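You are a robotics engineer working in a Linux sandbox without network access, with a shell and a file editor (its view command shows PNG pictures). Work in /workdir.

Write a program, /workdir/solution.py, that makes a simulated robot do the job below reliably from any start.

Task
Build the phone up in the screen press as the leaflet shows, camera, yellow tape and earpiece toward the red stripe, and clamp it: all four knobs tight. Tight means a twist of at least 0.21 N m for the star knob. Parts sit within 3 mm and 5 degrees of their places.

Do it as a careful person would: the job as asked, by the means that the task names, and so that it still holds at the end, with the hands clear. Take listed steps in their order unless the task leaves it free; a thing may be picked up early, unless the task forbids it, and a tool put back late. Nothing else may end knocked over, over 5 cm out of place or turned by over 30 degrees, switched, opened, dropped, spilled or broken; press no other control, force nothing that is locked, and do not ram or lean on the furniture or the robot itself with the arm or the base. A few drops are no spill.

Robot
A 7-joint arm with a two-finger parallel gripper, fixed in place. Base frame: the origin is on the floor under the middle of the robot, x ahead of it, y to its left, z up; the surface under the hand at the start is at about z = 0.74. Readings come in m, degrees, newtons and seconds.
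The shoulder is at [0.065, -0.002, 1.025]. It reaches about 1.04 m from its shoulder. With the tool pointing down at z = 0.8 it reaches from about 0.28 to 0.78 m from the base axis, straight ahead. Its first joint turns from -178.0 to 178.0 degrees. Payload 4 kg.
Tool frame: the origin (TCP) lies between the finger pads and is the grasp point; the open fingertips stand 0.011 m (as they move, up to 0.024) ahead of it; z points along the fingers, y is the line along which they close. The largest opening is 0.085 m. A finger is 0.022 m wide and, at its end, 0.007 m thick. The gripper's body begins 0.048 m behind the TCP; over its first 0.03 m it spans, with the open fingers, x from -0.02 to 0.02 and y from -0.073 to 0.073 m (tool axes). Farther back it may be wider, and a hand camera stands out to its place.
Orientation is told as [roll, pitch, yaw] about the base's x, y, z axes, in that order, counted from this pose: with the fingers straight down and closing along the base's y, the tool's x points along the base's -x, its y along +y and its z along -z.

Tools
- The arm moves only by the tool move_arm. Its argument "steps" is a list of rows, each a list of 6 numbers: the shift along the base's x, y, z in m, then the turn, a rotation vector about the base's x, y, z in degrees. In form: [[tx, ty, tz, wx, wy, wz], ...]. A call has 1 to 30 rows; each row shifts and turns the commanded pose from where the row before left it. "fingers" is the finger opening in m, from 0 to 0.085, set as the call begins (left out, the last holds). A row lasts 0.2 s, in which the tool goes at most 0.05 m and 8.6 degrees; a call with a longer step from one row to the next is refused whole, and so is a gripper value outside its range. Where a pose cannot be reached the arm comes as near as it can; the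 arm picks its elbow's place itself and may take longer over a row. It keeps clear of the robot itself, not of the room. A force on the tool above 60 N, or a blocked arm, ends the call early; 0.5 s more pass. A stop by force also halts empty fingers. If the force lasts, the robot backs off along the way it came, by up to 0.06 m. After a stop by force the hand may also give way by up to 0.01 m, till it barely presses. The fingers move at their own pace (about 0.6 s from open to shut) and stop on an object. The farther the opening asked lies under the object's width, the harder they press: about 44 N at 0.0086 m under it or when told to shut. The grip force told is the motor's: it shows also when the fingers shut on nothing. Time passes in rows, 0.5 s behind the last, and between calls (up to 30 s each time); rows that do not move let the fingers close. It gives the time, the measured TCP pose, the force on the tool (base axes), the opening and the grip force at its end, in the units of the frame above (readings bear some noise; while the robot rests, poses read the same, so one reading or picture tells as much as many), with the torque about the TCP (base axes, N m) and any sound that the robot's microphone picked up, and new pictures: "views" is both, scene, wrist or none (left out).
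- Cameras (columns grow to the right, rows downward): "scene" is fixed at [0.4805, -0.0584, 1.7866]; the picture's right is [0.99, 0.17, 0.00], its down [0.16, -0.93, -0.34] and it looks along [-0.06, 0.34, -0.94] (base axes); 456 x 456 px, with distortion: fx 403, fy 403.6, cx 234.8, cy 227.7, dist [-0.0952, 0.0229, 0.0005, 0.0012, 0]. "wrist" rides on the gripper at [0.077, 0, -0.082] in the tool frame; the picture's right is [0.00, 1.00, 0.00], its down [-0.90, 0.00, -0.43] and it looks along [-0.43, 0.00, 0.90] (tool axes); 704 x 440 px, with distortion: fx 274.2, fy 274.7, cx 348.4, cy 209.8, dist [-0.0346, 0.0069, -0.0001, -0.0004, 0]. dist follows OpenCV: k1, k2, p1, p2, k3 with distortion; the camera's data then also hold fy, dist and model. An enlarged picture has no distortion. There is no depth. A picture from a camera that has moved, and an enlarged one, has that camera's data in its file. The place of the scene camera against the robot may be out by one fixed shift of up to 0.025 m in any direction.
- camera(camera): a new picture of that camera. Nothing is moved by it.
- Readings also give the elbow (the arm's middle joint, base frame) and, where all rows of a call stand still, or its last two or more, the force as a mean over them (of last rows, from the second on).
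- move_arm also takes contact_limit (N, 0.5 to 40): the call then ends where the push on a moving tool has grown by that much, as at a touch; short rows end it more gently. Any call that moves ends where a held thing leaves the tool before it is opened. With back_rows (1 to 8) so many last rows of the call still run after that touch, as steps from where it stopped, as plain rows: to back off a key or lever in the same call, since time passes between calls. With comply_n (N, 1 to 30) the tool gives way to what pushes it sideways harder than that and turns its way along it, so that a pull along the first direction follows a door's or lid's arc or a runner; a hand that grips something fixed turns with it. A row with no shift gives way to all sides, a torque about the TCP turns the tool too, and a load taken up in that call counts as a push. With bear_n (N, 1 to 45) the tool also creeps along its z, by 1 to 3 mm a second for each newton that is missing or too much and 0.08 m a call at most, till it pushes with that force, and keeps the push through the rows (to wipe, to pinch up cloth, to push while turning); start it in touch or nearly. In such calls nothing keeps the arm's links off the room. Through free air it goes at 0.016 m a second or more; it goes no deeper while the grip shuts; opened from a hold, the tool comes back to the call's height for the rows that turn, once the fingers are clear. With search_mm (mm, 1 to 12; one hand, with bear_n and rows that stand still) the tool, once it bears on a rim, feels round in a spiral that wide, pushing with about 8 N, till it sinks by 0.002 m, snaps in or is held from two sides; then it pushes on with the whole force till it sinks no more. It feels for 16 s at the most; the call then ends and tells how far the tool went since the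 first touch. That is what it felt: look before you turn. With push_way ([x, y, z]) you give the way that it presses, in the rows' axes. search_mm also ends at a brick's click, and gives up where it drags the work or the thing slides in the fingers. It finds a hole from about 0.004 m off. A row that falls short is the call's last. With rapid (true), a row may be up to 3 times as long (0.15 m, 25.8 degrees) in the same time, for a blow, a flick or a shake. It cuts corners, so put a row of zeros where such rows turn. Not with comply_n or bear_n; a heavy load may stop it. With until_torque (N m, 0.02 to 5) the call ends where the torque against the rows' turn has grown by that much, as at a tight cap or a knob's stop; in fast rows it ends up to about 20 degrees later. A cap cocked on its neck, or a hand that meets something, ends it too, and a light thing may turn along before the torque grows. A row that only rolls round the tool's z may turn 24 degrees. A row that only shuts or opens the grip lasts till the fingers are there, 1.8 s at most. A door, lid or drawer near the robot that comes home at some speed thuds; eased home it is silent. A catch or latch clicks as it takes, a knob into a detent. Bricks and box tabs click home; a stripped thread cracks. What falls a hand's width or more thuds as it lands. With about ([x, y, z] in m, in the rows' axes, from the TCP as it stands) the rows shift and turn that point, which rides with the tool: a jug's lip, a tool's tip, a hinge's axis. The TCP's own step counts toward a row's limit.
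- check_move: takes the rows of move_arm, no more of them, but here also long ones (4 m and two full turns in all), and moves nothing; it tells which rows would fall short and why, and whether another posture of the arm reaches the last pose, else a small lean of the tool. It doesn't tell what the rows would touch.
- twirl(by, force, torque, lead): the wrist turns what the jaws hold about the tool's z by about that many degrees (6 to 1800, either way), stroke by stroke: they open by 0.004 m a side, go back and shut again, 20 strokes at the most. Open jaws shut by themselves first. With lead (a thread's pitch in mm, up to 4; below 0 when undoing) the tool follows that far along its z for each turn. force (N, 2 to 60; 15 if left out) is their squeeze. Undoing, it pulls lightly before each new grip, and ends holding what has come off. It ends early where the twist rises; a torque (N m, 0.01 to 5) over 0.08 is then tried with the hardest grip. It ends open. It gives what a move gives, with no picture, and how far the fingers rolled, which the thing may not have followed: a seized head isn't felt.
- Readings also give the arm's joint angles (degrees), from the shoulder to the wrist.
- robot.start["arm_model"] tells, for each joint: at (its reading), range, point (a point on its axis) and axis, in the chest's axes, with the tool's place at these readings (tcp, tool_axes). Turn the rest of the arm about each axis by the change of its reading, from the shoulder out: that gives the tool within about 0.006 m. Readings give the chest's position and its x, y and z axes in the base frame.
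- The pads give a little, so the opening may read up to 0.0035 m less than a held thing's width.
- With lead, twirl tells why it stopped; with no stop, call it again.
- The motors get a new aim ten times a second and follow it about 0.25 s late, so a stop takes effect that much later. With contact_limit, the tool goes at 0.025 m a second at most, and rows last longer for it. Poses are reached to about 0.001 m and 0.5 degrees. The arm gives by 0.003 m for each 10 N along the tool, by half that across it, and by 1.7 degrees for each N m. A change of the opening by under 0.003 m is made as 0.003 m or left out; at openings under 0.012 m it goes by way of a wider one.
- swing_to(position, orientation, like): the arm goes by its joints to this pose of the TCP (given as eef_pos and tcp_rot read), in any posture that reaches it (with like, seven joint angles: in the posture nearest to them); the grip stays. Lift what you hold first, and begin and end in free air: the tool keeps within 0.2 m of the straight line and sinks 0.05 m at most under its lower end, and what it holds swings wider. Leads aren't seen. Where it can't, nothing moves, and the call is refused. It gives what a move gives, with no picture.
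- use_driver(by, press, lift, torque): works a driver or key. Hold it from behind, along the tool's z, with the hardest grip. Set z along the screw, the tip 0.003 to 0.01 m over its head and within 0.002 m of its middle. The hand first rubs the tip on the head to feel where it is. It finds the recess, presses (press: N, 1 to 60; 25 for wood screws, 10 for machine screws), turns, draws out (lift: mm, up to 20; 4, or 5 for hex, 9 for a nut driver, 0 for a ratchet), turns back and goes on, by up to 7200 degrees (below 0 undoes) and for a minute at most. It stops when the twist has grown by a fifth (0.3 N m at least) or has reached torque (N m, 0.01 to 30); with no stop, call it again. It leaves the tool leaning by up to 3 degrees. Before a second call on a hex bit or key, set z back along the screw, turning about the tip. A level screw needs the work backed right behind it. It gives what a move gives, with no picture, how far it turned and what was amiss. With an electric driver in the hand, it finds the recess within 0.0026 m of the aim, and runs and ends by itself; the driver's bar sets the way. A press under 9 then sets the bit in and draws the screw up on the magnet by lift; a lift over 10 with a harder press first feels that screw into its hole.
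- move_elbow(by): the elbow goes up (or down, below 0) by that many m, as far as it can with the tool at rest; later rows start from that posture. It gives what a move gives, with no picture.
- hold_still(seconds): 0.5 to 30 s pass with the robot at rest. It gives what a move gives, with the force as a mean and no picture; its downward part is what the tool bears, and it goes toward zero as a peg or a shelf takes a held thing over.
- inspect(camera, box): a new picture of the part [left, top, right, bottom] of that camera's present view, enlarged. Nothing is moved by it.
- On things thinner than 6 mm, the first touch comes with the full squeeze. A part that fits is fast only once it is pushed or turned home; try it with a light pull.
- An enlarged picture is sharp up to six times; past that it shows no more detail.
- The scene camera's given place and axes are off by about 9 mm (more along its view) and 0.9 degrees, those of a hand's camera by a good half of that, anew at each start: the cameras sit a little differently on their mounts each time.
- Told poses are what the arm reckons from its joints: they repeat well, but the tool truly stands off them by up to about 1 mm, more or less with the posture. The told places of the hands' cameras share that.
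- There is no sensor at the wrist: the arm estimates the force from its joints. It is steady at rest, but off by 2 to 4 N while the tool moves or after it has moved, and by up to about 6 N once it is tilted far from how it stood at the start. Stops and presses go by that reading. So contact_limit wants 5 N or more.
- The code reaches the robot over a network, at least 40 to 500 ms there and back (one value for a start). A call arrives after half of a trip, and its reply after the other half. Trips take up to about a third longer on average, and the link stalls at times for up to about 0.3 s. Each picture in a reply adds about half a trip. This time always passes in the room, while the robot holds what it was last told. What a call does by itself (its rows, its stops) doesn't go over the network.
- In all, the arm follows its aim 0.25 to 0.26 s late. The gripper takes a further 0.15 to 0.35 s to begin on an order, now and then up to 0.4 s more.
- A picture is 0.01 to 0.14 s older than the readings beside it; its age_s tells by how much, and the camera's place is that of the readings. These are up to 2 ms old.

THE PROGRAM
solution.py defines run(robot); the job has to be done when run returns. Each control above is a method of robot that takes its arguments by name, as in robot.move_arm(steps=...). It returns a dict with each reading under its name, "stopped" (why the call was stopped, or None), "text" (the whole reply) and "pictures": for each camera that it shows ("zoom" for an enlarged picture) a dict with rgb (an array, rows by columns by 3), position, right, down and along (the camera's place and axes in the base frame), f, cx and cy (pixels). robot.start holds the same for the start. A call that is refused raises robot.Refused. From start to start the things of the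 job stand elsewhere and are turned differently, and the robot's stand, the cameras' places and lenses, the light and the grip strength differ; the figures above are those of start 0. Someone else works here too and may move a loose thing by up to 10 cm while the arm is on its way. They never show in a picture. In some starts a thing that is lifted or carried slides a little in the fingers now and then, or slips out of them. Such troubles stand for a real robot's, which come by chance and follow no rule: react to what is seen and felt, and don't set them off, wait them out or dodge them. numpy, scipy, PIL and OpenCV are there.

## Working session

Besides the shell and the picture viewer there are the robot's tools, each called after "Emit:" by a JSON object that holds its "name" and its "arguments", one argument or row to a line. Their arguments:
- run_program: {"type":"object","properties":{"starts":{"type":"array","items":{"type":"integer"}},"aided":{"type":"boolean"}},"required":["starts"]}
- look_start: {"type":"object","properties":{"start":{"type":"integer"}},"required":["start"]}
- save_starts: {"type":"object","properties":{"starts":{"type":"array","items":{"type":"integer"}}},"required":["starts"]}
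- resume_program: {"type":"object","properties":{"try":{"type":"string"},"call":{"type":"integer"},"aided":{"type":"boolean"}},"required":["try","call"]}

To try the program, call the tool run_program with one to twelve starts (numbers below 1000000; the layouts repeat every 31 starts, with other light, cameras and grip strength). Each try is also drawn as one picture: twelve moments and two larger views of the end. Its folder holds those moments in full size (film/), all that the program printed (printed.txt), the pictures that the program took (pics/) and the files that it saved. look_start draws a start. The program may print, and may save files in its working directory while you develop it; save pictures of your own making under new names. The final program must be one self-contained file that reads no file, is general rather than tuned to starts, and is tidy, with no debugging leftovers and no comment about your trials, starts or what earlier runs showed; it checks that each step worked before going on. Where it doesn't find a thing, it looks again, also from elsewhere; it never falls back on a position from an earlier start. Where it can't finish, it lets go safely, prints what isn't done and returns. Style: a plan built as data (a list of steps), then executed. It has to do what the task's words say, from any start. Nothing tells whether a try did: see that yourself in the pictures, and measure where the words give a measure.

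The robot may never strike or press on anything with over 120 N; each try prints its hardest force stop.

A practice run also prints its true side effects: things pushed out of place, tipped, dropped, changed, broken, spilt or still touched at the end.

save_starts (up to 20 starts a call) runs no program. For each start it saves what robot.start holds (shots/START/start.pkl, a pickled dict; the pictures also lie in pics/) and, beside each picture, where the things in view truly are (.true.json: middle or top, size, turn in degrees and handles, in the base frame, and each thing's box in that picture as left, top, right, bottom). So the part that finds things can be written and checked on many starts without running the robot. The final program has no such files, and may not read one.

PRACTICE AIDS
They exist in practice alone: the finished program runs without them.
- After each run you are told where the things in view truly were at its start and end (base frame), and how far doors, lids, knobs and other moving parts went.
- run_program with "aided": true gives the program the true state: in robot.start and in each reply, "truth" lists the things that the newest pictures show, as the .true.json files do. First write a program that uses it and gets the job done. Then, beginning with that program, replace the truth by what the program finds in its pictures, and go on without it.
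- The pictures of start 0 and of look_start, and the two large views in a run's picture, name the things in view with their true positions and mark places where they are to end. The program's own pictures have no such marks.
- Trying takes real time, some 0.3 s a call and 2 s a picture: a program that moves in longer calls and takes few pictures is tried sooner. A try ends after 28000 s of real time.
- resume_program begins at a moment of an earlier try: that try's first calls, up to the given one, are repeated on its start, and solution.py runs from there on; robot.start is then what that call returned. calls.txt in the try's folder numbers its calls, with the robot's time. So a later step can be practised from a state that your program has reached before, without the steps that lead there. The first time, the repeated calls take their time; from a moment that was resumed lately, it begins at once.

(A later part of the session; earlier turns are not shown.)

View /workdir/runs/027_start4/film.png

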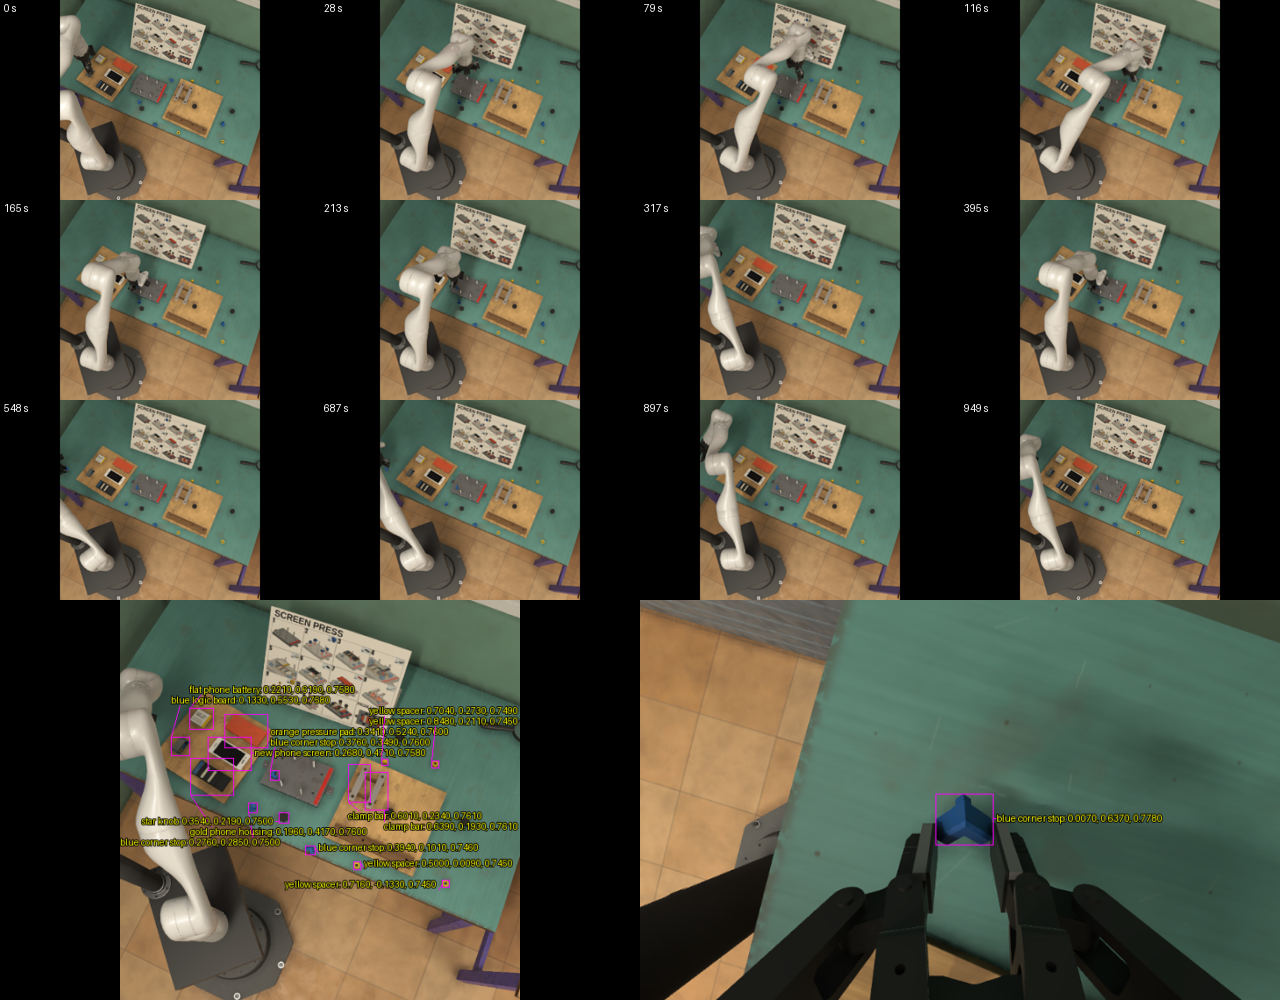

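```bash
cd /workdir; wc -l src/*.py dev/*.py; cat dev/build.sh; cat src/00_head.py src/10_geometry.py src/20_vision.py
```

```text
    29 src/00_head.py
   142 src/10_geometry.py
   278 src/20_vision.py
    84 src/25_chart.py
   117 src/30_models.py
   100 src/40_hand.py
   158 src/45_recognise.py
   173 src/50_arm.py
    80 src/55_grips.py
    52 src/58_plan.py
   185 src/60_bench.py
   140 src/65_move.py
    91 src/70_find.py
   120 src/75_choose.py
   258 src/80_work.py
  2007 dev/_sol.py
    11 dev/_state.py
    62 dev/base.py
    43 dev/bundle.py
    13 dev/c1.py
    13 dev/c2.py
    19 dev/grip1.py
    12 dev/grip2.py
    13 dev/h1.py
     9 dev/h2.py
    29 dev/meas1.py
    22 dev/meas2.py
    14 dev/meas3.py
    31 dev/meas4.py
    25 dev/meas5.py
    27 dev/meas6.py
    23 dev/mkres.py
    11 dev/mont.py
    19 dev/o1.py
    12 dev/o2.py
    20 dev/o3.py
    20 dev/o4.py
    14 dev/o5.py
    21 dev/o6.py
    16 dev/o7.py
     9 dev/o8.py
    17 dev/o9.py
    36 dev/p1.py
    19 dev/p2.py
    63 dev/rec.py
    36 dev/t1.py
     8 dev/t2.py
    20 dev/t3.py
    15 dev/t4.py
    23 dev/t5.py
    19 dev/t6.py
    17 dev/t7.py
    16 dev/v1.py
    13 dev/v2.py
    41 dev/viz.py
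  4865 total
#!/bin/bash
cd /workdir; cat src/*.py "$@" > solution.py; python3 -m py_compile solution.py && wc -l solution.py
"""Build the phone up in the screen press and clamp it.

The job is a list of steps (PLAN). Every step finds its part with the hand camera, fits a
model of it to the pictures, grips it, measures how it sits in the fingers, sets it in and
looks at the result. Lengths are in metres and angles in degrees; shapes are given in mm.
"""
from collections import Counter
from dataclasses import dataclass, field
from functools import lru_cache
from itertools import product

import cv2
import numpy as np
from scipy.optimize import least_squares
from scipy.spatial import ConvexHull
from scipy.spatial.transform import Rotation

MM = 0.001
X, Y, Z = np.eye(3)


class Trouble(Exception):
    """A step did not work out."""


class Slip(Trouble):
    """The part has left the fingers."""


# ---------------------------------------------------------------- geometry

def unit(v):
    v = np.asarray(v, float)
    return v / np.maximum(np.linalg.norm(v, axis=-1, keepdims=True), 1e-12)


def turn(axis, degrees):
    return cv2.Rodrigues(unit(axis) * np.radians(degrees))[0]


def rotvec(R):
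    return Rotation.from_matrix(R).as_rotvec()


def pose(R=np.eye(3), p=(0, 0, 0)):
    T = np.eye(4)
    T[:3, :3], T[:3, 3] = R, p
    return T


def flat(x, y, z=0.0, yaw=0.0):
    return pose(turn(Z, yaw), (x, y, z))


def inv(T):
    return pose(T[:3, :3].T, -T[:3, :3].T @ T[:3, 3])


def apply(T, points):
    return np.asarray(points, float) @ T[:3, :3].T + T[:3, 3]


def shifted(T, by):
    return pose(T[:3, :3], T[:3, 3] + by)


def nudged(T, d):
    """T after a shift d[:3] and a turn d[3:] (radians) about its own origin, in outer axes."""
    return pose(cv2.Rodrigues(np.array(d[3:], float))[0] @ T[:3, :3], T[:3, 3] + d[:3])


def difference(A, B):
    """The d for which nudged(B, d) is A."""
    return np.r_[A[:3, 3] - B[:3, 3], rotvec(A[:3, :3] @ B[:3, :3].T)]


def apart(A, B):
    d = difference(A, B)
    return np.linalg.norm(d[:3]), np.degrees(np.linalg.norm(d[3:]))


def gap(a, b):
    """The distance between two points as seen from above."""
    return np.hypot(a[0] - b[0], a[1] - b[1])


def angle(a, b):
    return np.degrees(np.arccos(np.clip(unit(a) @ unit(b), -1, 1)))


def heading(v):
    return np.degrees(np.arctan2(v[1], v[0]))


def aligning(a, b):
    """The least turn that brings direction a to direction b."""
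    axis = np.cross(a, b)
    if np.linalg.norm(axis) < 1e-9:
        axis = np.cross(a, X if abs(unit(a)[0]) < 0.9 else Y)
    return turn(axis, angle(a, b))


def levelled(T):
    return pose(aligning(T[:3, 2], Z) @ T[:3, :3], T[:3, 3])


def rect(x0, x1, y0, y1, z):
    return np.array([[x0, y0, z], [x1, y0, z], [x1, y1, z], [x0, y1, z]], float) * MM


def circle(x, y, radius, z, n=32):
    a = np.arange(n) * 2 * np.pi / n
    return np.c_[x + radius * np.cos(a), y + radius * np.sin(a), np.full(n, z)] * MM


def rounded(half_x, half_y, radius, z):
    a = np.radians(np.linspace(0, 90, 5))
    corners = [(1, 1), (-1, 1), (-1, -1), (1, -1)]
    return np.vstack([np.c_[sx * (half_x - radius) + radius * np.cos(a + k * np.pi / 2),
                            sy * (half_y - radius) + radius * np.sin(a + k * np.pi / 2),
                            np.full(5, z)] for k, (sx, sy) in enumerate(corners)]) * MM


class Solid:
    """A convex body, given by rings of corner points; `tint` is the channel it stands out in."""

    def __init__(self, *rings, tint=None):
        self.points, self.tint = np.vstack(rings), tint
        self.planes = np.unique(ConvexHull(self.points).equations.round(7), axis=0)

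    def hides(self, eye, points, margin=-0.12 * MM):
        """Which points lie behind the body or in it, as seen from the eye."""
        start = self.planes[:, :3] @ eye + self.planes[:, 3] - margin
        slope = (points - eye) @ self.planes[:, :3].T
        slope[np.abs(slope) < 1e-12] = 1e-12
        t = -start / slope
        enter = np.where(slope < 0, t, 0).max(1)
        leave = np.where(slope > 0, t, 1).min(1)
        return np.maximum(enter, 0) < np.minimum(leave, 1)


def block(x0, x1, y0, y1, z0, z1, tint=None):
    return Solid(rect(x0, x1, y0, y1, z0), rect(x0, x1, y0, y1, z1), tint=tint)


def cylinder(x, y, radius, z0, z1, tint=None, n=32):
    return Solid(circle(x, y, radius, z0, n), circle(x, y, radius, z1, n), tint=tint)


@dataclass
class Mark:
    """A flat patch, counter-clockwise about its face's normal, that stands out in a channel."""
    ring: np.ndarray
    tint: str
    sides: tuple = None


@dataclass(eq=False)
class Shape:
    """A thing's model. `pattern` lists the patches of paint that it shows from above."""
    solids: list
    marks: list = field(default_factory=list)
    pitch: float = 1.5 * MM
    pattern: list = None

    def __post_init__(self):
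        self.points = np.vstack([s.points for s in self.solids])
        self.middle = (self.points.min(0) + self.points.max(0)) / 2
        self.radius = np.linalg.norm(self.points - self.middle, axis=1).max()


# ---------------------------------------------------------------- pictures

def _ratio(a, b):
    return (a - b) / (a + b + 16)


CHANNELS = {
    'light': lambda r, g, b: np.log(r + g + b + 40) / 3,
    'dark': lambda r, g, b: -np.log(r + g + b + 40) / 3,
    'blue': lambda r, g, b: _ratio(b, 0.75 * g + 0.25 * r),
    'yellow': lambda r, g, b: _ratio(np.minimum(g, 1.2 * r), b),
    'red': lambda r, g, b: _ratio(r, g),
    'warm': lambda r, g, b: _ratio(r, b),
    'grey': lambda r, g, b: -np.hypot(r - 1.06 * g, b - 0.96 * g) / (r + g + 16),
}


class View:
    """A picture with its camera. `mount` corrects the told camera pose, in the camera's axes."""

    def __init__(self, picture, mount=np.eye(4), hand=()):
        self.rgb = picture['rgb']
        self.size = np.array(self.rgb.shape[1::-1])
        axes = np.column_stack([picture['right'], picture['down'], picture['along']])
        self.told = pose(Rotation.from_matrix(axes).as_matrix(), picture['position'])
        self.T = self.told @ mount
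        self.f = np.array([picture['f'], picture.get('fy', picture['f'])])
        self.c = np.array([picture['cx'], picture['cy']])
        self.dist = np.array(picture.get('dist', np.zeros(5)), float)
        self.hand = list(hand)
        self._cache = {}

    @property
    def eye(self):
        return self.T[:3, 3]

    def project(self, points):
        d = (np.asarray(points, float) - self.eye) @ self.T[:3, :3]
        depth = np.maximum(d[..., 2], 1e-4)
        x, y = d[..., 0] / depth, d[..., 1] / depth
        if self.dist.any():
            k1, k2, p1, p2, k3 = self.dist
            r2 = np.minimum(x * x + y * y, 3.0)
            gain = 1 + r2 * (k1 + r2 * (k2 + r2 * k3))
            x, y = (x * gain + 2 * p1 * x * y + p2 * (r2 + 2 * x * x),
                    y * gain + 2 * p2 * x * y + p1 * (r2 + 2 * y * y))
        return np.stack([x, y], -1) * self.f + self.c

    def rays(self, pixels):
        pixels = (np.asarray(pixels, float).reshape(-1, 1, 2) - self.c) / self.f
        xy = cv2.undistortPoints(pixels, np.eye(3), self.dist)[:, 0]
        return unit(np.c_[xy, np.ones(len(xy))] @ self.T[:3, :3].T)

    def on_level(self, pixels, z):
        rays = self.rays(pixels)
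        return self.eye + rays * (z - self.eye[2]) / np.minimum(rays[:, 2:], -1e-3)

    def scale(self, point):
        """Pixels per metre at a point."""
        return self.f[0] / max((point - self.eye) @ self.T[:3, 2], 0.01)

    def shows(self, pixels, border=0):
        return ((pixels >= border) & (pixels <= self.size - 1 - border)).all(-1)

    def smooth(self, blur):
        if ('rgb', blur) not in self._cache:
            self._cache['rgb', blur] = cv2.GaussianBlur(self.rgb.astype(np.float32), (0, 0), blur)
        return self._cache['rgb', blur]

    def channel(self, tint, blur=0.8):
        if (tint, blur) not in self._cache:
            rgb = self.smooth(blur)
            if tint == 'any':
                colour = [CHANNELS[c](*cv2.split(rgb)) for c in ('light', 'red', 'warm')]
                self._cache[tint, blur] = np.dstack(colour)
            else:
                self._cache[tint, blur] = CHANNELS[tint](*cv2.split(rgb))
        return self._cache[tint, blur]

    def sample(self, image, pixels):
        pixels = pixels.astype(np.float32)
        return cv2.remap(image, pixels[..., 0], pixels[..., 1], cv2.INTER_LINEAR,
                         borderMode=cv2.BORDER_REPLICATE)

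    def cover(self, placed, grow=0):
        """The mask of the pixels that placed solids, [(solid, pose), ...], cover."""
        mask = np.zeros(self.rgb.shape[:2], np.uint8)
        for solid, T in placed:
            pixels = np.clip(self.project(apply(T, solid.points)), -5000, 5000)
            cv2.fillConvexPoly(mask, cv2.convexHull(np.int32(np.round(pixels * 8))), 1, shift=3)
        if grow:
            mask = cv2.dilate(mask, np.ones((2 * grow + 1,) * 2, np.uint8))
        return mask > 0


def placed(shape, T):
    return [(solid, T) for solid in shape.solids]


def along_ring(ring, pitch, sides=None):
    """Evenly spread points on a closed ring, and the ring's direction at each."""
    steps = np.roll(ring, -1, 0) - ring
    ends = np.cumsum(np.linalg.norm(steps, axis=1))
    count = max(16, int(ends[-1] / pitch))
    at = (np.arange(count) + 0.5) * ends[-1] / count
    side = np.searchsorted(ends, at)
    if sides is not None:
        at, side = at[np.isin(side, sides)], side[np.isin(side, sides)]
    way = unit(steps[side])
    return ring[side] + steps[side] - way * (ends[side] - at)[:, None], way


def edges_in_view(shape, T, view, others=()):
    """Visible points on a shape's edges: (points, pixels, outward normals, channels)."""
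    eye = apply(inv(T), view.eye)
    points, ways, tints = [], [], []
    for solid in shape.solids:
        if solid.tint:
            pixels = view.project(apply(T, solid.points)).astype(np.float32)
            ring = solid.points[cv2.convexHull(pixels, clockwise=True, returnPoints=False)[:, 0]]
            if len(ring) < 3:
                continue
            p, way = along_ring(ring, shape.pitch)
            outside = p + unit(np.cross(way, eye - p)) * 0.4 * MM
            free = np.ones(len(p), bool)
            for other in shape.solids:
                if other is not solid:
                    reach = 2.0 if other.tint == solid.tint else 1.0
                    free &= ~other.hides(eye, eye + (outside - eye) * reach, 0)
            points.append(p[free]), ways.append(way[free]), tints.append([solid.tint] * free.sum())
    for mark in shape.marks:
        normal = unit(np.cross(mark.ring, np.roll(mark.ring, -1, 0)).sum(0))
        if normal @ unit(eye - mark.ring.mean(0)) > 0.15:
            p, way = along_ring(mark.ring, shape.pitch, mark.sides)
            free = ~np.any([solid.hides(eye, p) for solid in shape.solids], 0)
            points.append(p[free]), ways.append(way[free]), tints.append([mark.tint] * free.sum())
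    if not points:
        return np.zeros((0, 3)), np.zeros((0, 2)), np.zeros((0, 2)), np.zeros(0, str)
    points, ways, tints = np.vstack(points), np.vstack(ways), np.array(sum(tints, []), str)
    world = apply(T, points)
    pixels = view.project(world)
    tangent = view.project(apply(T, points + ways * 0.1 * MM)) - pixels
    keep = view.shows(pixels, 4)
    for solid, where in list(others) + view.hand:
        back = inv(where)
        keep &= ~solid.hides(apply(back, view.eye), apply(back, world), 0.4 * MM)
    normals = unit(np.c_[-tangent[:, 1], tangent[:, 0]])
    return points[keep], pixels[keep], normals[keep], tints[keep]


def find_edges(view, pixels, normals, tints, reach):
    """For each point, the offset (pixels) to the edge along its normal and the edge's contrast."""
    step = max(0.5, reach / 14)
    blur = next((b for b in (0.7, 1.4, 2.8) if b >= step), 5.6)
    span = max(1, int(round(1.3 * blur / step)))
    half = int(np.ceil(reach / step)) + 1
    offsets = np.arange(-half - span, half + span + 1) * step
    sideways = np.c_[normals[:, 1], -normals[:, 0]] * 1.5 * blur
    line = pixels[:, None] + normals[:, None] * offsets[:, None]
    drop = np.zeros((len(pixels), 2 * half + 1))
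    for tint in set(tints):
        some = tints == tint
        image = view.channel(tint.lstrip('-'), blur)
        profile = sum(view.sample(image, line[some] + k * sideways[some, None]) for k in (-1, 0, 1)) / 3
        change = profile[:, :-2 * span] - profile[:, 2 * span:]
        sign = -1 if tint.startswith('-') else 1
        drop[some] = np.linalg.norm(change, axis=2) if tint == 'any' else sign * change
    offsets = offsets[span + 1:-span - 1]
    before, here, after = drop[:, :-2], drop[:, 1:-1], drop[:, 2:]
    peaks = np.where((here >= before) & (here > after), np.maximum(here, 0), 0)
    best = (np.sqrt(peaks) * np.exp(-0.5 * (offsets / reach) ** 2)).argmax(1)
    a, b, c = (v[np.arange(len(best)), best] for v in (before, here, after))
    fine = np.clip(0.5 * (a - c) / np.minimum(a - 2 * b + c, -1e-9), -0.5, 0.5)
    return offsets[best] + fine * step, peaks[np.arange(len(best)), best]


@dataclass
class Matches:
    """Edge points of a shape, each with the line in a picture that it was found on."""
    view: View
    points: np.ndarray
    normals: np.ndarray
    lines: np.ndarray
    weights: np.ndarray
    scale: float

    def errors(self, T):
        pixels = self.view.project(apply(T, self.points))
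        return ((pixels * self.normals).sum(1) - self.lines) / self.scale


def match(shape, T, view, reach, others=()):
    points, pixels, normals, tints = edges_in_view(shape, T, view, others)
    scale = view.scale(apply(T, shape.middle))
    offsets, contrast = np.zeros((2, len(points)))
    if len(points):
        offsets, contrast = find_edges(view, pixels, normals, tints, max(reach * scale, 2.0))
    weights = np.clip((contrast - 0.012) / 0.04, 0, 1)
    return Matches(view, points, normals, (pixels * normals).sum(1) + offsets, weights, scale)


@dataclass
class Fit:
    T: np.ndarray
    score: float
    count: int


def belief(T, shift, spin, axes=np.eye(3)):
    """A prior: pose T, within so many mm along and so many degrees about each of the axes."""
    stiff = np.zeros((6, 6))
    stiff[:3, :3] = (axes / (np.array(shift) * MM)).T
    stiff[3:, 3:] = (axes / np.radians(spin)).T
    return T, stiff


def fit(shape, T, views, reaches=(4, 2, 1, 0.5), prior=None, others=(), slack=0.0):
    """Refine a pose until the shape's edges lie on those in the pictures.

    `reaches` tell how far (mm) edges are looked for, `slack` how far (mm) a camera may stand off.
    """
    centre, stiff = prior or belief(T, (30, 30, 30), (60, 60, 60))
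    offsets = np.zeros((len(views), 3))
    known = np.diag(np.r_[np.zeros(6), np.full(offsets.size, (max(slack, 1e-3) * MM) ** -2.0)])
    known[:6, :6] = stiff.T @ stiff
    for reach in np.array(reaches) * MM:
        found = [match(shape, shifted(T, by), view, reach, others) for view, by in zip(views, offsets)]
        weights = np.concatenate([m.weights for m in found])
        source = np.concatenate([np.full(len(m.points), k) for k, m in enumerate(found)])
        pixel = np.array([1 / m.scale for m in found])[source]
        if weights.sum() < 6:
            return Fit(T, 0.0, len(weights))

        def errors(T):
            return np.concatenate([m.errors(shifted(T, by)) for m, by in zip(found, offsets)])

        for tolerance in (0.6, 0.35, 0.2, 0.2):
            e = errors(T)
            J = np.column_stack([(errors(nudged(T, d)) - e) / 1e-5 for d in np.eye(6) * 1e-5])
            J = np.hstack([J] + [J[:, :3] * (source == k)[:, None] for k in range(len(views))])
            width = np.maximum(reach * tolerance, 0.6 * pixel)
            w = weights / (1 + (e / width) ** 2) ** 2 / (0.25 * MM + pixel + 0.3 * reach) ** 2
            now = np.r_[difference(T, centre), offsets.ravel()]
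            d = -np.linalg.solve(J.T @ (J * w[:, None]) + known, J.T @ (w * e) + known @ now)
            T, offsets = nudged(T, d[:6]), offsets + d[6:].reshape(-1, 3)
    good = (np.abs(errors(T)) < 0.12 * MM + 0.7 * pixel) & (weights > 0.15)
    return Fit(T, good.mean(), len(good))


def slide(shape, T, views, spread, others=(), axes=(X, Y)):
    """Shift a pose by up to `spread` mm along two axes, to where its edges meet the most contrast."""
    step = max(0.8, spread / 12) * MM
    ticks = np.arange(-spread * MM, spread * MM + step / 2, step)
    shifts = np.array(list(product(ticks, ticks))) @ np.array(axes)
    total, count = np.zeros(len(shifts)), 0
    for view in views:
        points, pixels, normals, tints = edges_in_view(shape, T, view, others)
        span = 0.6 * step * view.scale(apply(T, shape.middle))
        blur = next((b for b in (0.7, 1.4, 2.8) if b >= 0.6 * span), 5.6)
        for tint in set(tints):
            some = np.flatnonzero(tints == tint)[::2]
            line = view.project(apply(T, points[some]) + shifts[:, None])
            image = view.channel(tint.lstrip('-'), blur)
            change = view.sample(image, line - normals[some] * span) - view.sample(image, line + normals[some] * span)
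            change = np.linalg.norm(change, axis=2) if tint == 'any' else -change if tint[0] == '-' else change
            total += np.sqrt(np.clip((change - 0.008) / 0.06, 0, 1)).sum(1)
            count += len(some)
    return Fit(shifted(T, shifts[total.argmax()]), total.max() / max(count, 1), count)


def locate(shape, T, views, spread, prior, others=(), yaws=(0,), axes=(X, Y)):
    """Fit a shape that lies within `spread` mm of a pose."""
    first = max((slide(shape, T @ flat(0, 0, 0, yaw), views, spread, others, axes) for yaw in yaws),
                key=lambda result: result.score)
    reaches = [reach for reach in (3, 1.5) if reach < spread / 3] + [1.2, 0.7, 0.4]
    return fit(shape, first.T, views, reaches, prior, others, 0.4 if len(views) > 1 else 0)
```

```bash
cd /workdir; cat src/25_chart.py src/30_models.py src/40_hand.py
```

```text
PAINTS = ('table', 'wood', 'blue', 'yellow', 'red', 'plain', 'white', 'black')


@lru_cache(maxsize=8)
def paints(view, blur=0.7):
    """For each pixel, how well it fits each of the PAINTS, from 0 to 1."""
    r, g, b = cv2.split(view.smooth(blur) + 6)
    red, blue, light = np.log(r / g), np.log(b / g), np.log(r + g + b)

    def above(value, low, high):
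        return np.clip((value - low) / (high - low), 0, 1)

    shares = {'blue': above(blue, 0.1, 0.22) * above(-red, 0.0, 0.15),
              'yellow': above(-blue - 2 * red, 0.2, 0.4) * above(red, -0.15, -0.05) * above(-blue, 0.25, 0.4),
              'red': above(red + 0.5 * blue, 0.25, 0.4)}
    rest = 1 - np.maximum.reduce(list(shares.values()))
    shares['table'] = rest * above(-red, 0.08, 0.18)
    shares['wood'] = rest * above(red - blue, 0.28, 0.42) * above(red, 0.0, 0.1)
    ground = light[np.maximum(shares['table'], shares['wood']) > 0.9]
    light = light - np.median(ground if len(ground) > 100 else light)
    shares['black'] = above(-light, 0.55, 0.9) * rest
    shares['plain'] = np.maximum(rest - shares['table'] - shares['wood'], shares['black'])
    shares['white'] = shares['plain'] * above(light, -0.1, 0.2)
    return np.dstack([shares[name] for name in PAINTS])


class Chart:
    """The paints in some views, laid out as seen from above on the level of `middle`."""

    def __init__(self, views, middle, half, cell=2 * MM, screens=()):
        ticks = np.arange(-half, half, cell)
        self.cell, self.points = cell, middle + np.stack(np.meshgrid(ticks, ticks, [0.0]), -1)[:, :, 0]
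        total = np.zeros(self.points.shape[:2] + (len(PAINTS),), np.float32)
        weight = np.zeros(self.points.shape[:2], np.float32)
        for view in views:
            pixels, rays = view.project(self.points), unit(self.points - view.eye)
            hidden = view.cover(view.hand, 5).astype(np.float32)
            seen = view.shows(pixels, 2) & (view.sample(hidden, pixels) == 0) & (rays @ view.T[:3, 2] > 0.4)
            for solid, T in screens:
                seen[seen] = ~solid.hides(apply(inv(T), view.eye), apply(inv(T), self.points[seen]), 4 * MM)
            w = np.float32(seen * rays[..., 2] ** 20)
            shares = paints(view)
            total += np.dstack([view.sample(shares[..., k:k + 4], pixels) for k in (0, 4)]) * w[..., None]
            weight += w
        self.seen = weight > 1e-9
        self.shares = dict(zip(PAINTS, np.moveaxis(total / np.maximum(weight, 1e-9)[..., None], 2, 0)))
        self.shares['ground'] = np.minimum(self.shares['table'] + self.shares['wood'], 1)

    def inside(self, T, half_x, half_y):
        """Which cells lie in a rectangle (mm) about a pose."""
        return (np.abs(apply(inv(T), self.points)[..., :2]) < np.array([half_x, half_y]) * MM).all(-1)

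    def find(self, pattern, allowed, step=4):
        """The pose that best fits a pattern of (paint, x0, x1, y0, y1) patches, and its score."""
        rows, columns = np.nonzero(allowed & (self.shares[pattern[0][0]] > 0.3))
        if not len(rows):
            return np.eye(4), 0.0
        pad = int(max(np.abs(patch[1:]).max() for patch in pattern) * 1.5 * MM / self.cell) + 2
        width = allowed.shape[1] + 2 * pad
        cells = (rows + pad) * width + columns + pad
        maps = {patch[0]: np.pad(cv2.GaussianBlur(self.shares[patch[0]], (0, 0), 1), pad).ravel()
                for patch in pattern}
        spots = [np.stack(np.meshgrid(np.linspace(x0, x1, int(np.clip((x1 - x0) / 6, 1, 5)) + 1),
                                      np.linspace(y0, y1, int(np.clip((y1 - y0) / 6, 1, 5)) + 1)), -1).reshape(-1, 2)
                 for _, x0, x1, y0, y1 in pattern]
        first = spots[0].mean(0)

        def search(cells, yaws):
            best = 0.0, cells[0], 0.0
            for yaw in yaws:
                R, score = turn(Z, yaw)[:2, :2], 1.0
                for patch, points in zip(pattern, spots):
                    offsets = np.int64(np.round((points - first) @ R.T * MM / self.cell)) @ [1, width]
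                    score = score * (0.1 + 0.9 * maps[patch[0]].take(cells[:, None] + offsets, mode='clip').mean(1))
                best = max(best, (score.max(), cells[score.argmax()], yaw))
            return best

        _, cell, yaw = search(cells[::1 + len(cells) // 3000], np.arange(-180, 180, step))
        near = np.hypot(cells // width - cell // width, cells % width - cell % width) < 10
        score, cell, yaw = search(cells[near], yaw + np.arange(-2 * step, 2 * step, 0.5))
        T = flat(*self.points[cell // width - pad, cell % width - pad], yaw) @ flat(*-first * MM)
        return T, score ** (1 / len(pattern))


# ---------------------------------------------------------------- the things, in mm

CORNERS = ((-1, -1), (1, -1), (1, 1), (-1, 1))
HOLES = [(65.5 * a, 32.5 * b) for a, b in CORNERS]
STUDS = [(32.0 * a, 47.0 * b) for a, b in CORNERS]
STUD_TOP, PRESS_HEIGHT, WOOD_HEIGHT, REST_HEIGHT = 47.5, 18.0, 8.0, 16.0

# The press has its origin in the middle of its top, and x toward the red stripe.
PRESS = Shape(
    [block(-95, 95, -66, 66, -PRESS_HEIGHT, 0)]
    + [block(x - 10, x + 10, -12, 12, -PRESS_HEIGHT, -9) for x in (-105, 105)]
    + [cylinder(x, y, 4, 0, STUD_TOP - 1, n=12) for x, y in STUDS],
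    [Mark(rect(x - 3.2, x + 3.2, y - 3.2, y + 3.2, 0), 'dark') for x, y in HOLES]
    + [Mark(rect(79, 91, -62, 62, 0.1), 'red'), Mark(rect(-95, 95, -66, 66, 0), 'any')]
    + [Mark(circle(x, y, 3.1, STUD_TOP, 16), 'any') for x, y in STUDS],
    pitch=2 * MM,
    pattern=[('red', 82, 88, -56, 56), ('plain', -88, 72, -58, 58), ('plain', 99, 110, -6, 6),
             ('ground', -88, 88, 74, 80), ('ground', -88, 88, -80, -74), ('ground', 101, 106, 20, 60)])

# The tray, the rack and the leaflet have their origin on the table.
_RIM = [('table', -130, 130, 144, 148), ('table', -130, 130, -148, -144), ('table', 144, 148, -130, 130),
        ('table', -148, -144, -130, 130), ('wood', -130, 130, 134, 136), ('wood', -130, 130, -136, -134),
        ('wood', 134, 136, -130, 130), ('wood', -136, -134, -130, 130)]
TRAY = Shape([block(-140, 140, -140, 140, 0, WOOD_HEIGHT, 'red')]
             + [block(x - 5, x + 5, y - 23, y + 23, 0, REST_HEIGHT) for x in (18, 106) for y in (-89, 2, 93)]
             + [block(-96, -72, y - 4, y + 4, 0, REST_HEIGHT) for y in (-70, -46, 40, 64)], pitch=5 * MM,
             pattern=[('wood', -30, -20, -5, 5), ('red', 10, 114, 72, 112), ('black', 25, 99, -16, 20)] + _RIM)
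RACK = Shape([block(-140, 140, -140, 140, 0, WOOD_HEIGHT, 'red'), block(-126, 126, -123, -87, 0, 21)]
             + [block(-125, -39, y - 7, y + 7, 0, REST_HEIGHT) for y in (20, 80)], pitch=5 * MM,
             pattern=[('wood', -5, 5, -5, 5), ('plain', -114, -106, 10, 90), ('plain', -58, -50, 10, 90)] + _RIM)
LEAFLET_LEAN = pose(turn(X, 50))
LEAFLET = Shape([Solid(apply(LEAFLET_LEAN, rect(-212, 212, 0, 340, 1)), rect(-212, 212, 0, 220, 0))],
                [Mark(apply(LEAFLET_LEAN, rect(-210, 210, 0, 335, 1.5)), 'grey', (0, 1, 3))], pitch=6 * MM,
                pattern=[('white', -10, 10, 5, 10), ('white', -200, -100, 5, 10), ('white', 100, 200, 5, 10),
                         ('ground', -200, -100, -12, -6), ('ground', 100, 200, -12, -6),
                         ('ground', -226, -218, 0, 8), ('ground', 218, 226, 0, 8)])


def _stop_arm(x0, x1, y0, y1):
    return Solid(rect(x0, x1, y0, y1, 0), rect(x0, x1, y0, y1, 12),
                 rect(x0 + 1.5, x1 - 1.5, y0 + 1.5, y1 - 1.5, 13.5), tint='blue')


# A corner stop has its origin at the root of its peg, and its arms along x and y.
STOP = Shape(
    [_stop_arm(-6, 15, -6, 3), _stop_arm(-6, 3, 1.5, 15),
     Solid(rect(-3, 3, -3, 3, 0), rect(-3, 3, -3, 3, -8.3), rect(-1.8, 1.8, -1.8, 1.8, -9.5), tint='blue')],
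    pitch=0.8 * MM)

# The other parts have their origin in the middle of their underside.
HOUSING = Shape(
    [block(-60, 60, -27, 27, 0, 2), block(-59, 59, 25.8, 29, 0, 8), block(-59, 59, -29, -25.8, 0, 8),
     block(58.8, 62, -26, 26, 0, 8), block(-62, -58.8, -26, 26, 0, 8),
     block(16.2, 20.4, -26, 26, 0, 6.5), block(-59, -42, -26, 26, 0, 6.9)],
    [Mark(rounded(62, 29, 4, 8), 'any'), Mark(rect(-58.8, 58.8, -25.8, 25.8, 8), 'any'),
     Mark(rect(-30.05, -21.85, -20, 20, 2.2), 'light'), Mark(rect(-4.05, 4.15, -20, 20, 2.2), 'light'),
     Mark(rect(-57.8, -43.7, -23.1, 23.1, 7.1), 'blue')], pitch=2 * MM,
    pattern=[('blue', -55, -47, -19, 19), ('plain', -38, 55, -20, 20), ('white', -27, -25, -15, 15),
             ('white', -1, 1, -15, 15)])

BOARD = Shape(
    [block(-18.4, 18.4, -25, 25, 0, 1.2, 'blue'), block(-16.4, 6.5, -22, 22, 1.2, 3.9),
     block(7.9, 16.8, 11.4, 20.4, 1.2, 4), block(9.4, 15.5, -20, -4, 1.2, 2.3)],
    [Mark(rect(-16.4, 6.5, -22, 22, 3.9), '-blue'), Mark(rect(7.9, 16.8, 11.4, 20.4, 4), 'any'),
     Mark(rect(9.4, 15.5, -20, -4, 2.3), 'warm')], pitch=1.2 * MM,
    pattern=[('plain', -13, 3, -18, 18), ('blue', 10, 16, 0, 8), ('ground', 23, 26, -22, 22),
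             ('ground', -26, -23, -22, 22), ('ground', -15, 15, 30, 33), ('ground', -15, 15, -33, -30)])

BATTERY = Shape(
    [Solid(rect(-28.2, 28.2, -25, 25, 0.2), rect(-28.2, 28.2, -25, 25, 4.2),
           rect(-27.8, 27.8, -24.6, 24.6, 4.55), tint='any')],
    [Mark(rect(-26.3, 19.1, -23.1, 23.1, 4.6), 'any', (0, 2, 3)),
     Mark(rect(19.1, 27.9, -24.5, 24.5, 4.6), 'yellow')],
    pattern=[('yellow', 22, 25, -20, 20), ('white', -23, 15, -20, 20), ('plain', -23, -20, -20, 20)])

SCREEN = Shape(
    [Solid(rounded(62, 29, 4, 0), rounded(62, 29, 4, 3.2), tint='any')],
    [Mark(rect(-44.5, 44.5, -24.3, 24.3, 3.3), 'dark'), Mark(rect(51.3, 53.5, -7.5, 7.5, 3.3), 'dark'),
     Mark(rect(-55.3, -49.9, -7.6, 7.6, 3.3), 'dark'), Mark(circle(52.4, 14.4, 1.7, 3.3, 16), 'dark')],
    pitch=2 * MM,
    pattern=[('black', -40, 40, -20, 20), ('white', 48, 59, -25, -12), ('white', 48, 59, 18, 25),
             ('white', -59, -48, -25, -12), ('white', -59, -48, 12, 25)])

PAD = Shape([block(-62, 62, -29, 29, 0, 8.8, 'red')], pitch=2 * MM,
            pattern=[('red', -40, 40, -24, 24), ('red', 50, 58, -25, 25), ('red', -58, -50, -25, 25)])
SQUASHED_PAD = Shape([block(-62, 62, -27.5, 27.5, 0, 8.8, 'red')], pitch=2 * MM)

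BAR = Shape(
    [block(-10, 10, -60, 60, 0, 10, 'any')],
    [Mark(rect(-10, 10, -60, 60, 10), 'any')] + [Mark(circle(0, y, 4.8, 10), 'any') for y in (-47, 47)],
    pattern=[('plain', -6, 6, -38, 38), ('plain', -6, 6, 54, 56), ('plain', -6, 6, -56, -54),
             ('ground', 16, 19, -50, 50), ('ground', -19, -16, -50, 50),
             ('ground', -6, 6, 67, 70), ('ground', -6, 6, -70, -67)])

SPACER = Shape(
    [cylinder(0, 0, 9.5, 0, 10, 'yellow')],
    [Mark(circle(0, 0, 4.6, 10), 'any'), Mark(circle(0, 0, 4.6, 0)[::-1], 'any')], pitch=0.8 * MM)


def _star(degrees, z, inset=0.0):
    a = np.radians(degrees)
    radius = 13.2 + 1.47 * np.cos(6 * a) - inset
    return np.c_[radius * np.cos(a), radius * np.sin(a), np.full(len(a), z)] * MM


def _star_piece(degrees):
    return Solid(_star(degrees, 8.5, 0.5), _star(degrees, 9), _star(degrees, 19.5), _star(degrees, 20, 0.5),
                 tint='dark')


_LOBE = np.array([-25, -12, -6, 0, 6, 12, 25])
KNOB = Shape(
    [_star_piece(np.r_[_LOBE, _LOBE + 180] + k) for k in (0, 60, 120)]
    + [_star_piece(np.r_[25:360:60, 35:360:60]), cylinder(0, 0, 7.4, 0, 8.5, 'yellow', 24)],
    [Mark(circle(0, 0, 7.4, 0)[::-1], 'any'), Mark(_star(np.arange(0, 360, 4), 20, 0.3), 'any')], pitch=0.9 * MM)


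# ---------------------------------------------------------------- the hand, and what is in its way

DOWN = np.diag([-1.0, 1.0, -1.0])


def fingertip(opening):
    """How far the fingertips stand ahead of the TCP; they move on an arc as they shut."""
    return np.sqrt(0.0575 ** 2 - (opening / 2 - 0.0057) ** 2) - 0.033


@lru_cache(maxsize=None)
def _hand_solids(opening):
    face, tip = opening / 2, fingertip(opening * MM) / MM
    solids = []
    for side in (-1, 1):
        pad = [(face, tip), (face + 7.5, tip), (face + 7.5, tip - 38), (face, tip - 38)]
        links = [(face, tip - 36), (face + 12, tip - 36), (face + 33, tip - 43), (face + 35, tip - 51),
                 (72, -68), (72, -92), (min(face, 20), -92)]
        for outline, half in ((pad, 11), (links, 19)):
            solids.append(Solid(np.array([(x, side * y, z) for y, z in outline for x in (-half, half)]) * MM))
    return solids + [block(-20, 20, -40, 40, -92, -48)]


def hand_solids(opening):
    """Finger, links, finger, links and palm, in the tool's frame."""
    return _hand_solids(round(opening / MM * 2) / 2)


WRIST = [Solid(circle(0, 0, 30, -62, 12), circle(0, 0, 44, -80, 12), circle(0, 0, 46, -320, 12)),
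         block(40, 104, -26, 26, -118, -68), block(-72, -30, -24, 24, -125, -72),
         block(30, 90, -50, 50, -175, -135)]


def skin(solid, pitch):
    """Points all over a solid's surface."""
    points = []
    for corners in solid.points[ConvexHull(solid.points).simplices]:
        n = int(np.ceil(np.linalg.norm(corners - np.roll(corners, 1, 0), axis=1).max() / pitch))
        shares = np.array([(i, j, n - i - j) for i in range(n + 1) for j in range(n + 1 - i)]) / n
        points.append(shares @ corners)
    points = np.vstack([solid.points] + points)
    keep = np.unique(np.round(points / pitch), axis=0, return_index=True)[1]
    return np.vstack([solid.points, points[keep]])


@lru_cache(maxsize=None)
def _hand_skin(opening):
    pitches = [3 * MM, 7 * MM, 3 * MM, 7 * MM, 9 * MM]
    return np.vstack([skin(s, p) for s, p in zip(_hand_solids(opening), pitches)]
                     + [skin(s, 14 * MM) for s in WRIST])


def hand_skin(opening):
    return _hand_skin(round(opening / MM))


@lru_cache(maxsize=None)
def part_skin(shape):
    return np.vstack([skin(solid, 3 * MM) for solid in shape.solids])


@dataclass
class Box:
    """An obstacle: a box about a pose, its upright edges rounded by `radius`."""
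    T: np.ndarray
    half: np.ndarray
    radius: float = 0.0

    def distance(self, points):
        over = np.abs((points - self.T[:3, 3]) @ self.T[:3, :3]) - self.half
        a, b = over[:, 0] + self.radius, over[:, 1] + self.radius
        side = np.hypot(np.maximum(a, 0), np.maximum(b, 0)) + np.minimum(np.maximum(a, b), 0) - self.radius
        up = over[:, 2]
        return np.hypot(np.maximum(side, 0), np.maximum(up, 0)) + np.minimum(np.maximum(side, up), 0)


def boxes(solids, T):
    """Obstacles for solids at a pose."""
    result = []
    for solid in solids:
        low, high = solid.points.min(0), solid.points.max(0)
        half = (high - low) / 2
        widest = np.linalg.norm(solid.points[:, :2] - (low + high)[:2] / 2, axis=1).max()
        radius = half[:2].min() if widest < 1.05 * half[:2].max() and half[:2].min() > 0.8 * widest else 0.0
        result.append(Box(T @ pose(p=(low + high) / 2), half, radius))
    return result


def clearance(points, obstacles, enough=0.02):
    """The least distance from the points to the obstacles, up to `enough`."""
    low, high, least = points.min(0), points.max(0), enough
    for box in obstacles:
        span = np.abs(box.T[:3, :3]) @ box.half + max(least, 0)
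        a, b = box.T[:3, 3] - span, box.T[:3, 3] + span
        if (a < high).all() and (b > low).all():
            near = points[points[:, 2] < b[2]]
            least = min(least, box.distance(near).min())
    return least
```

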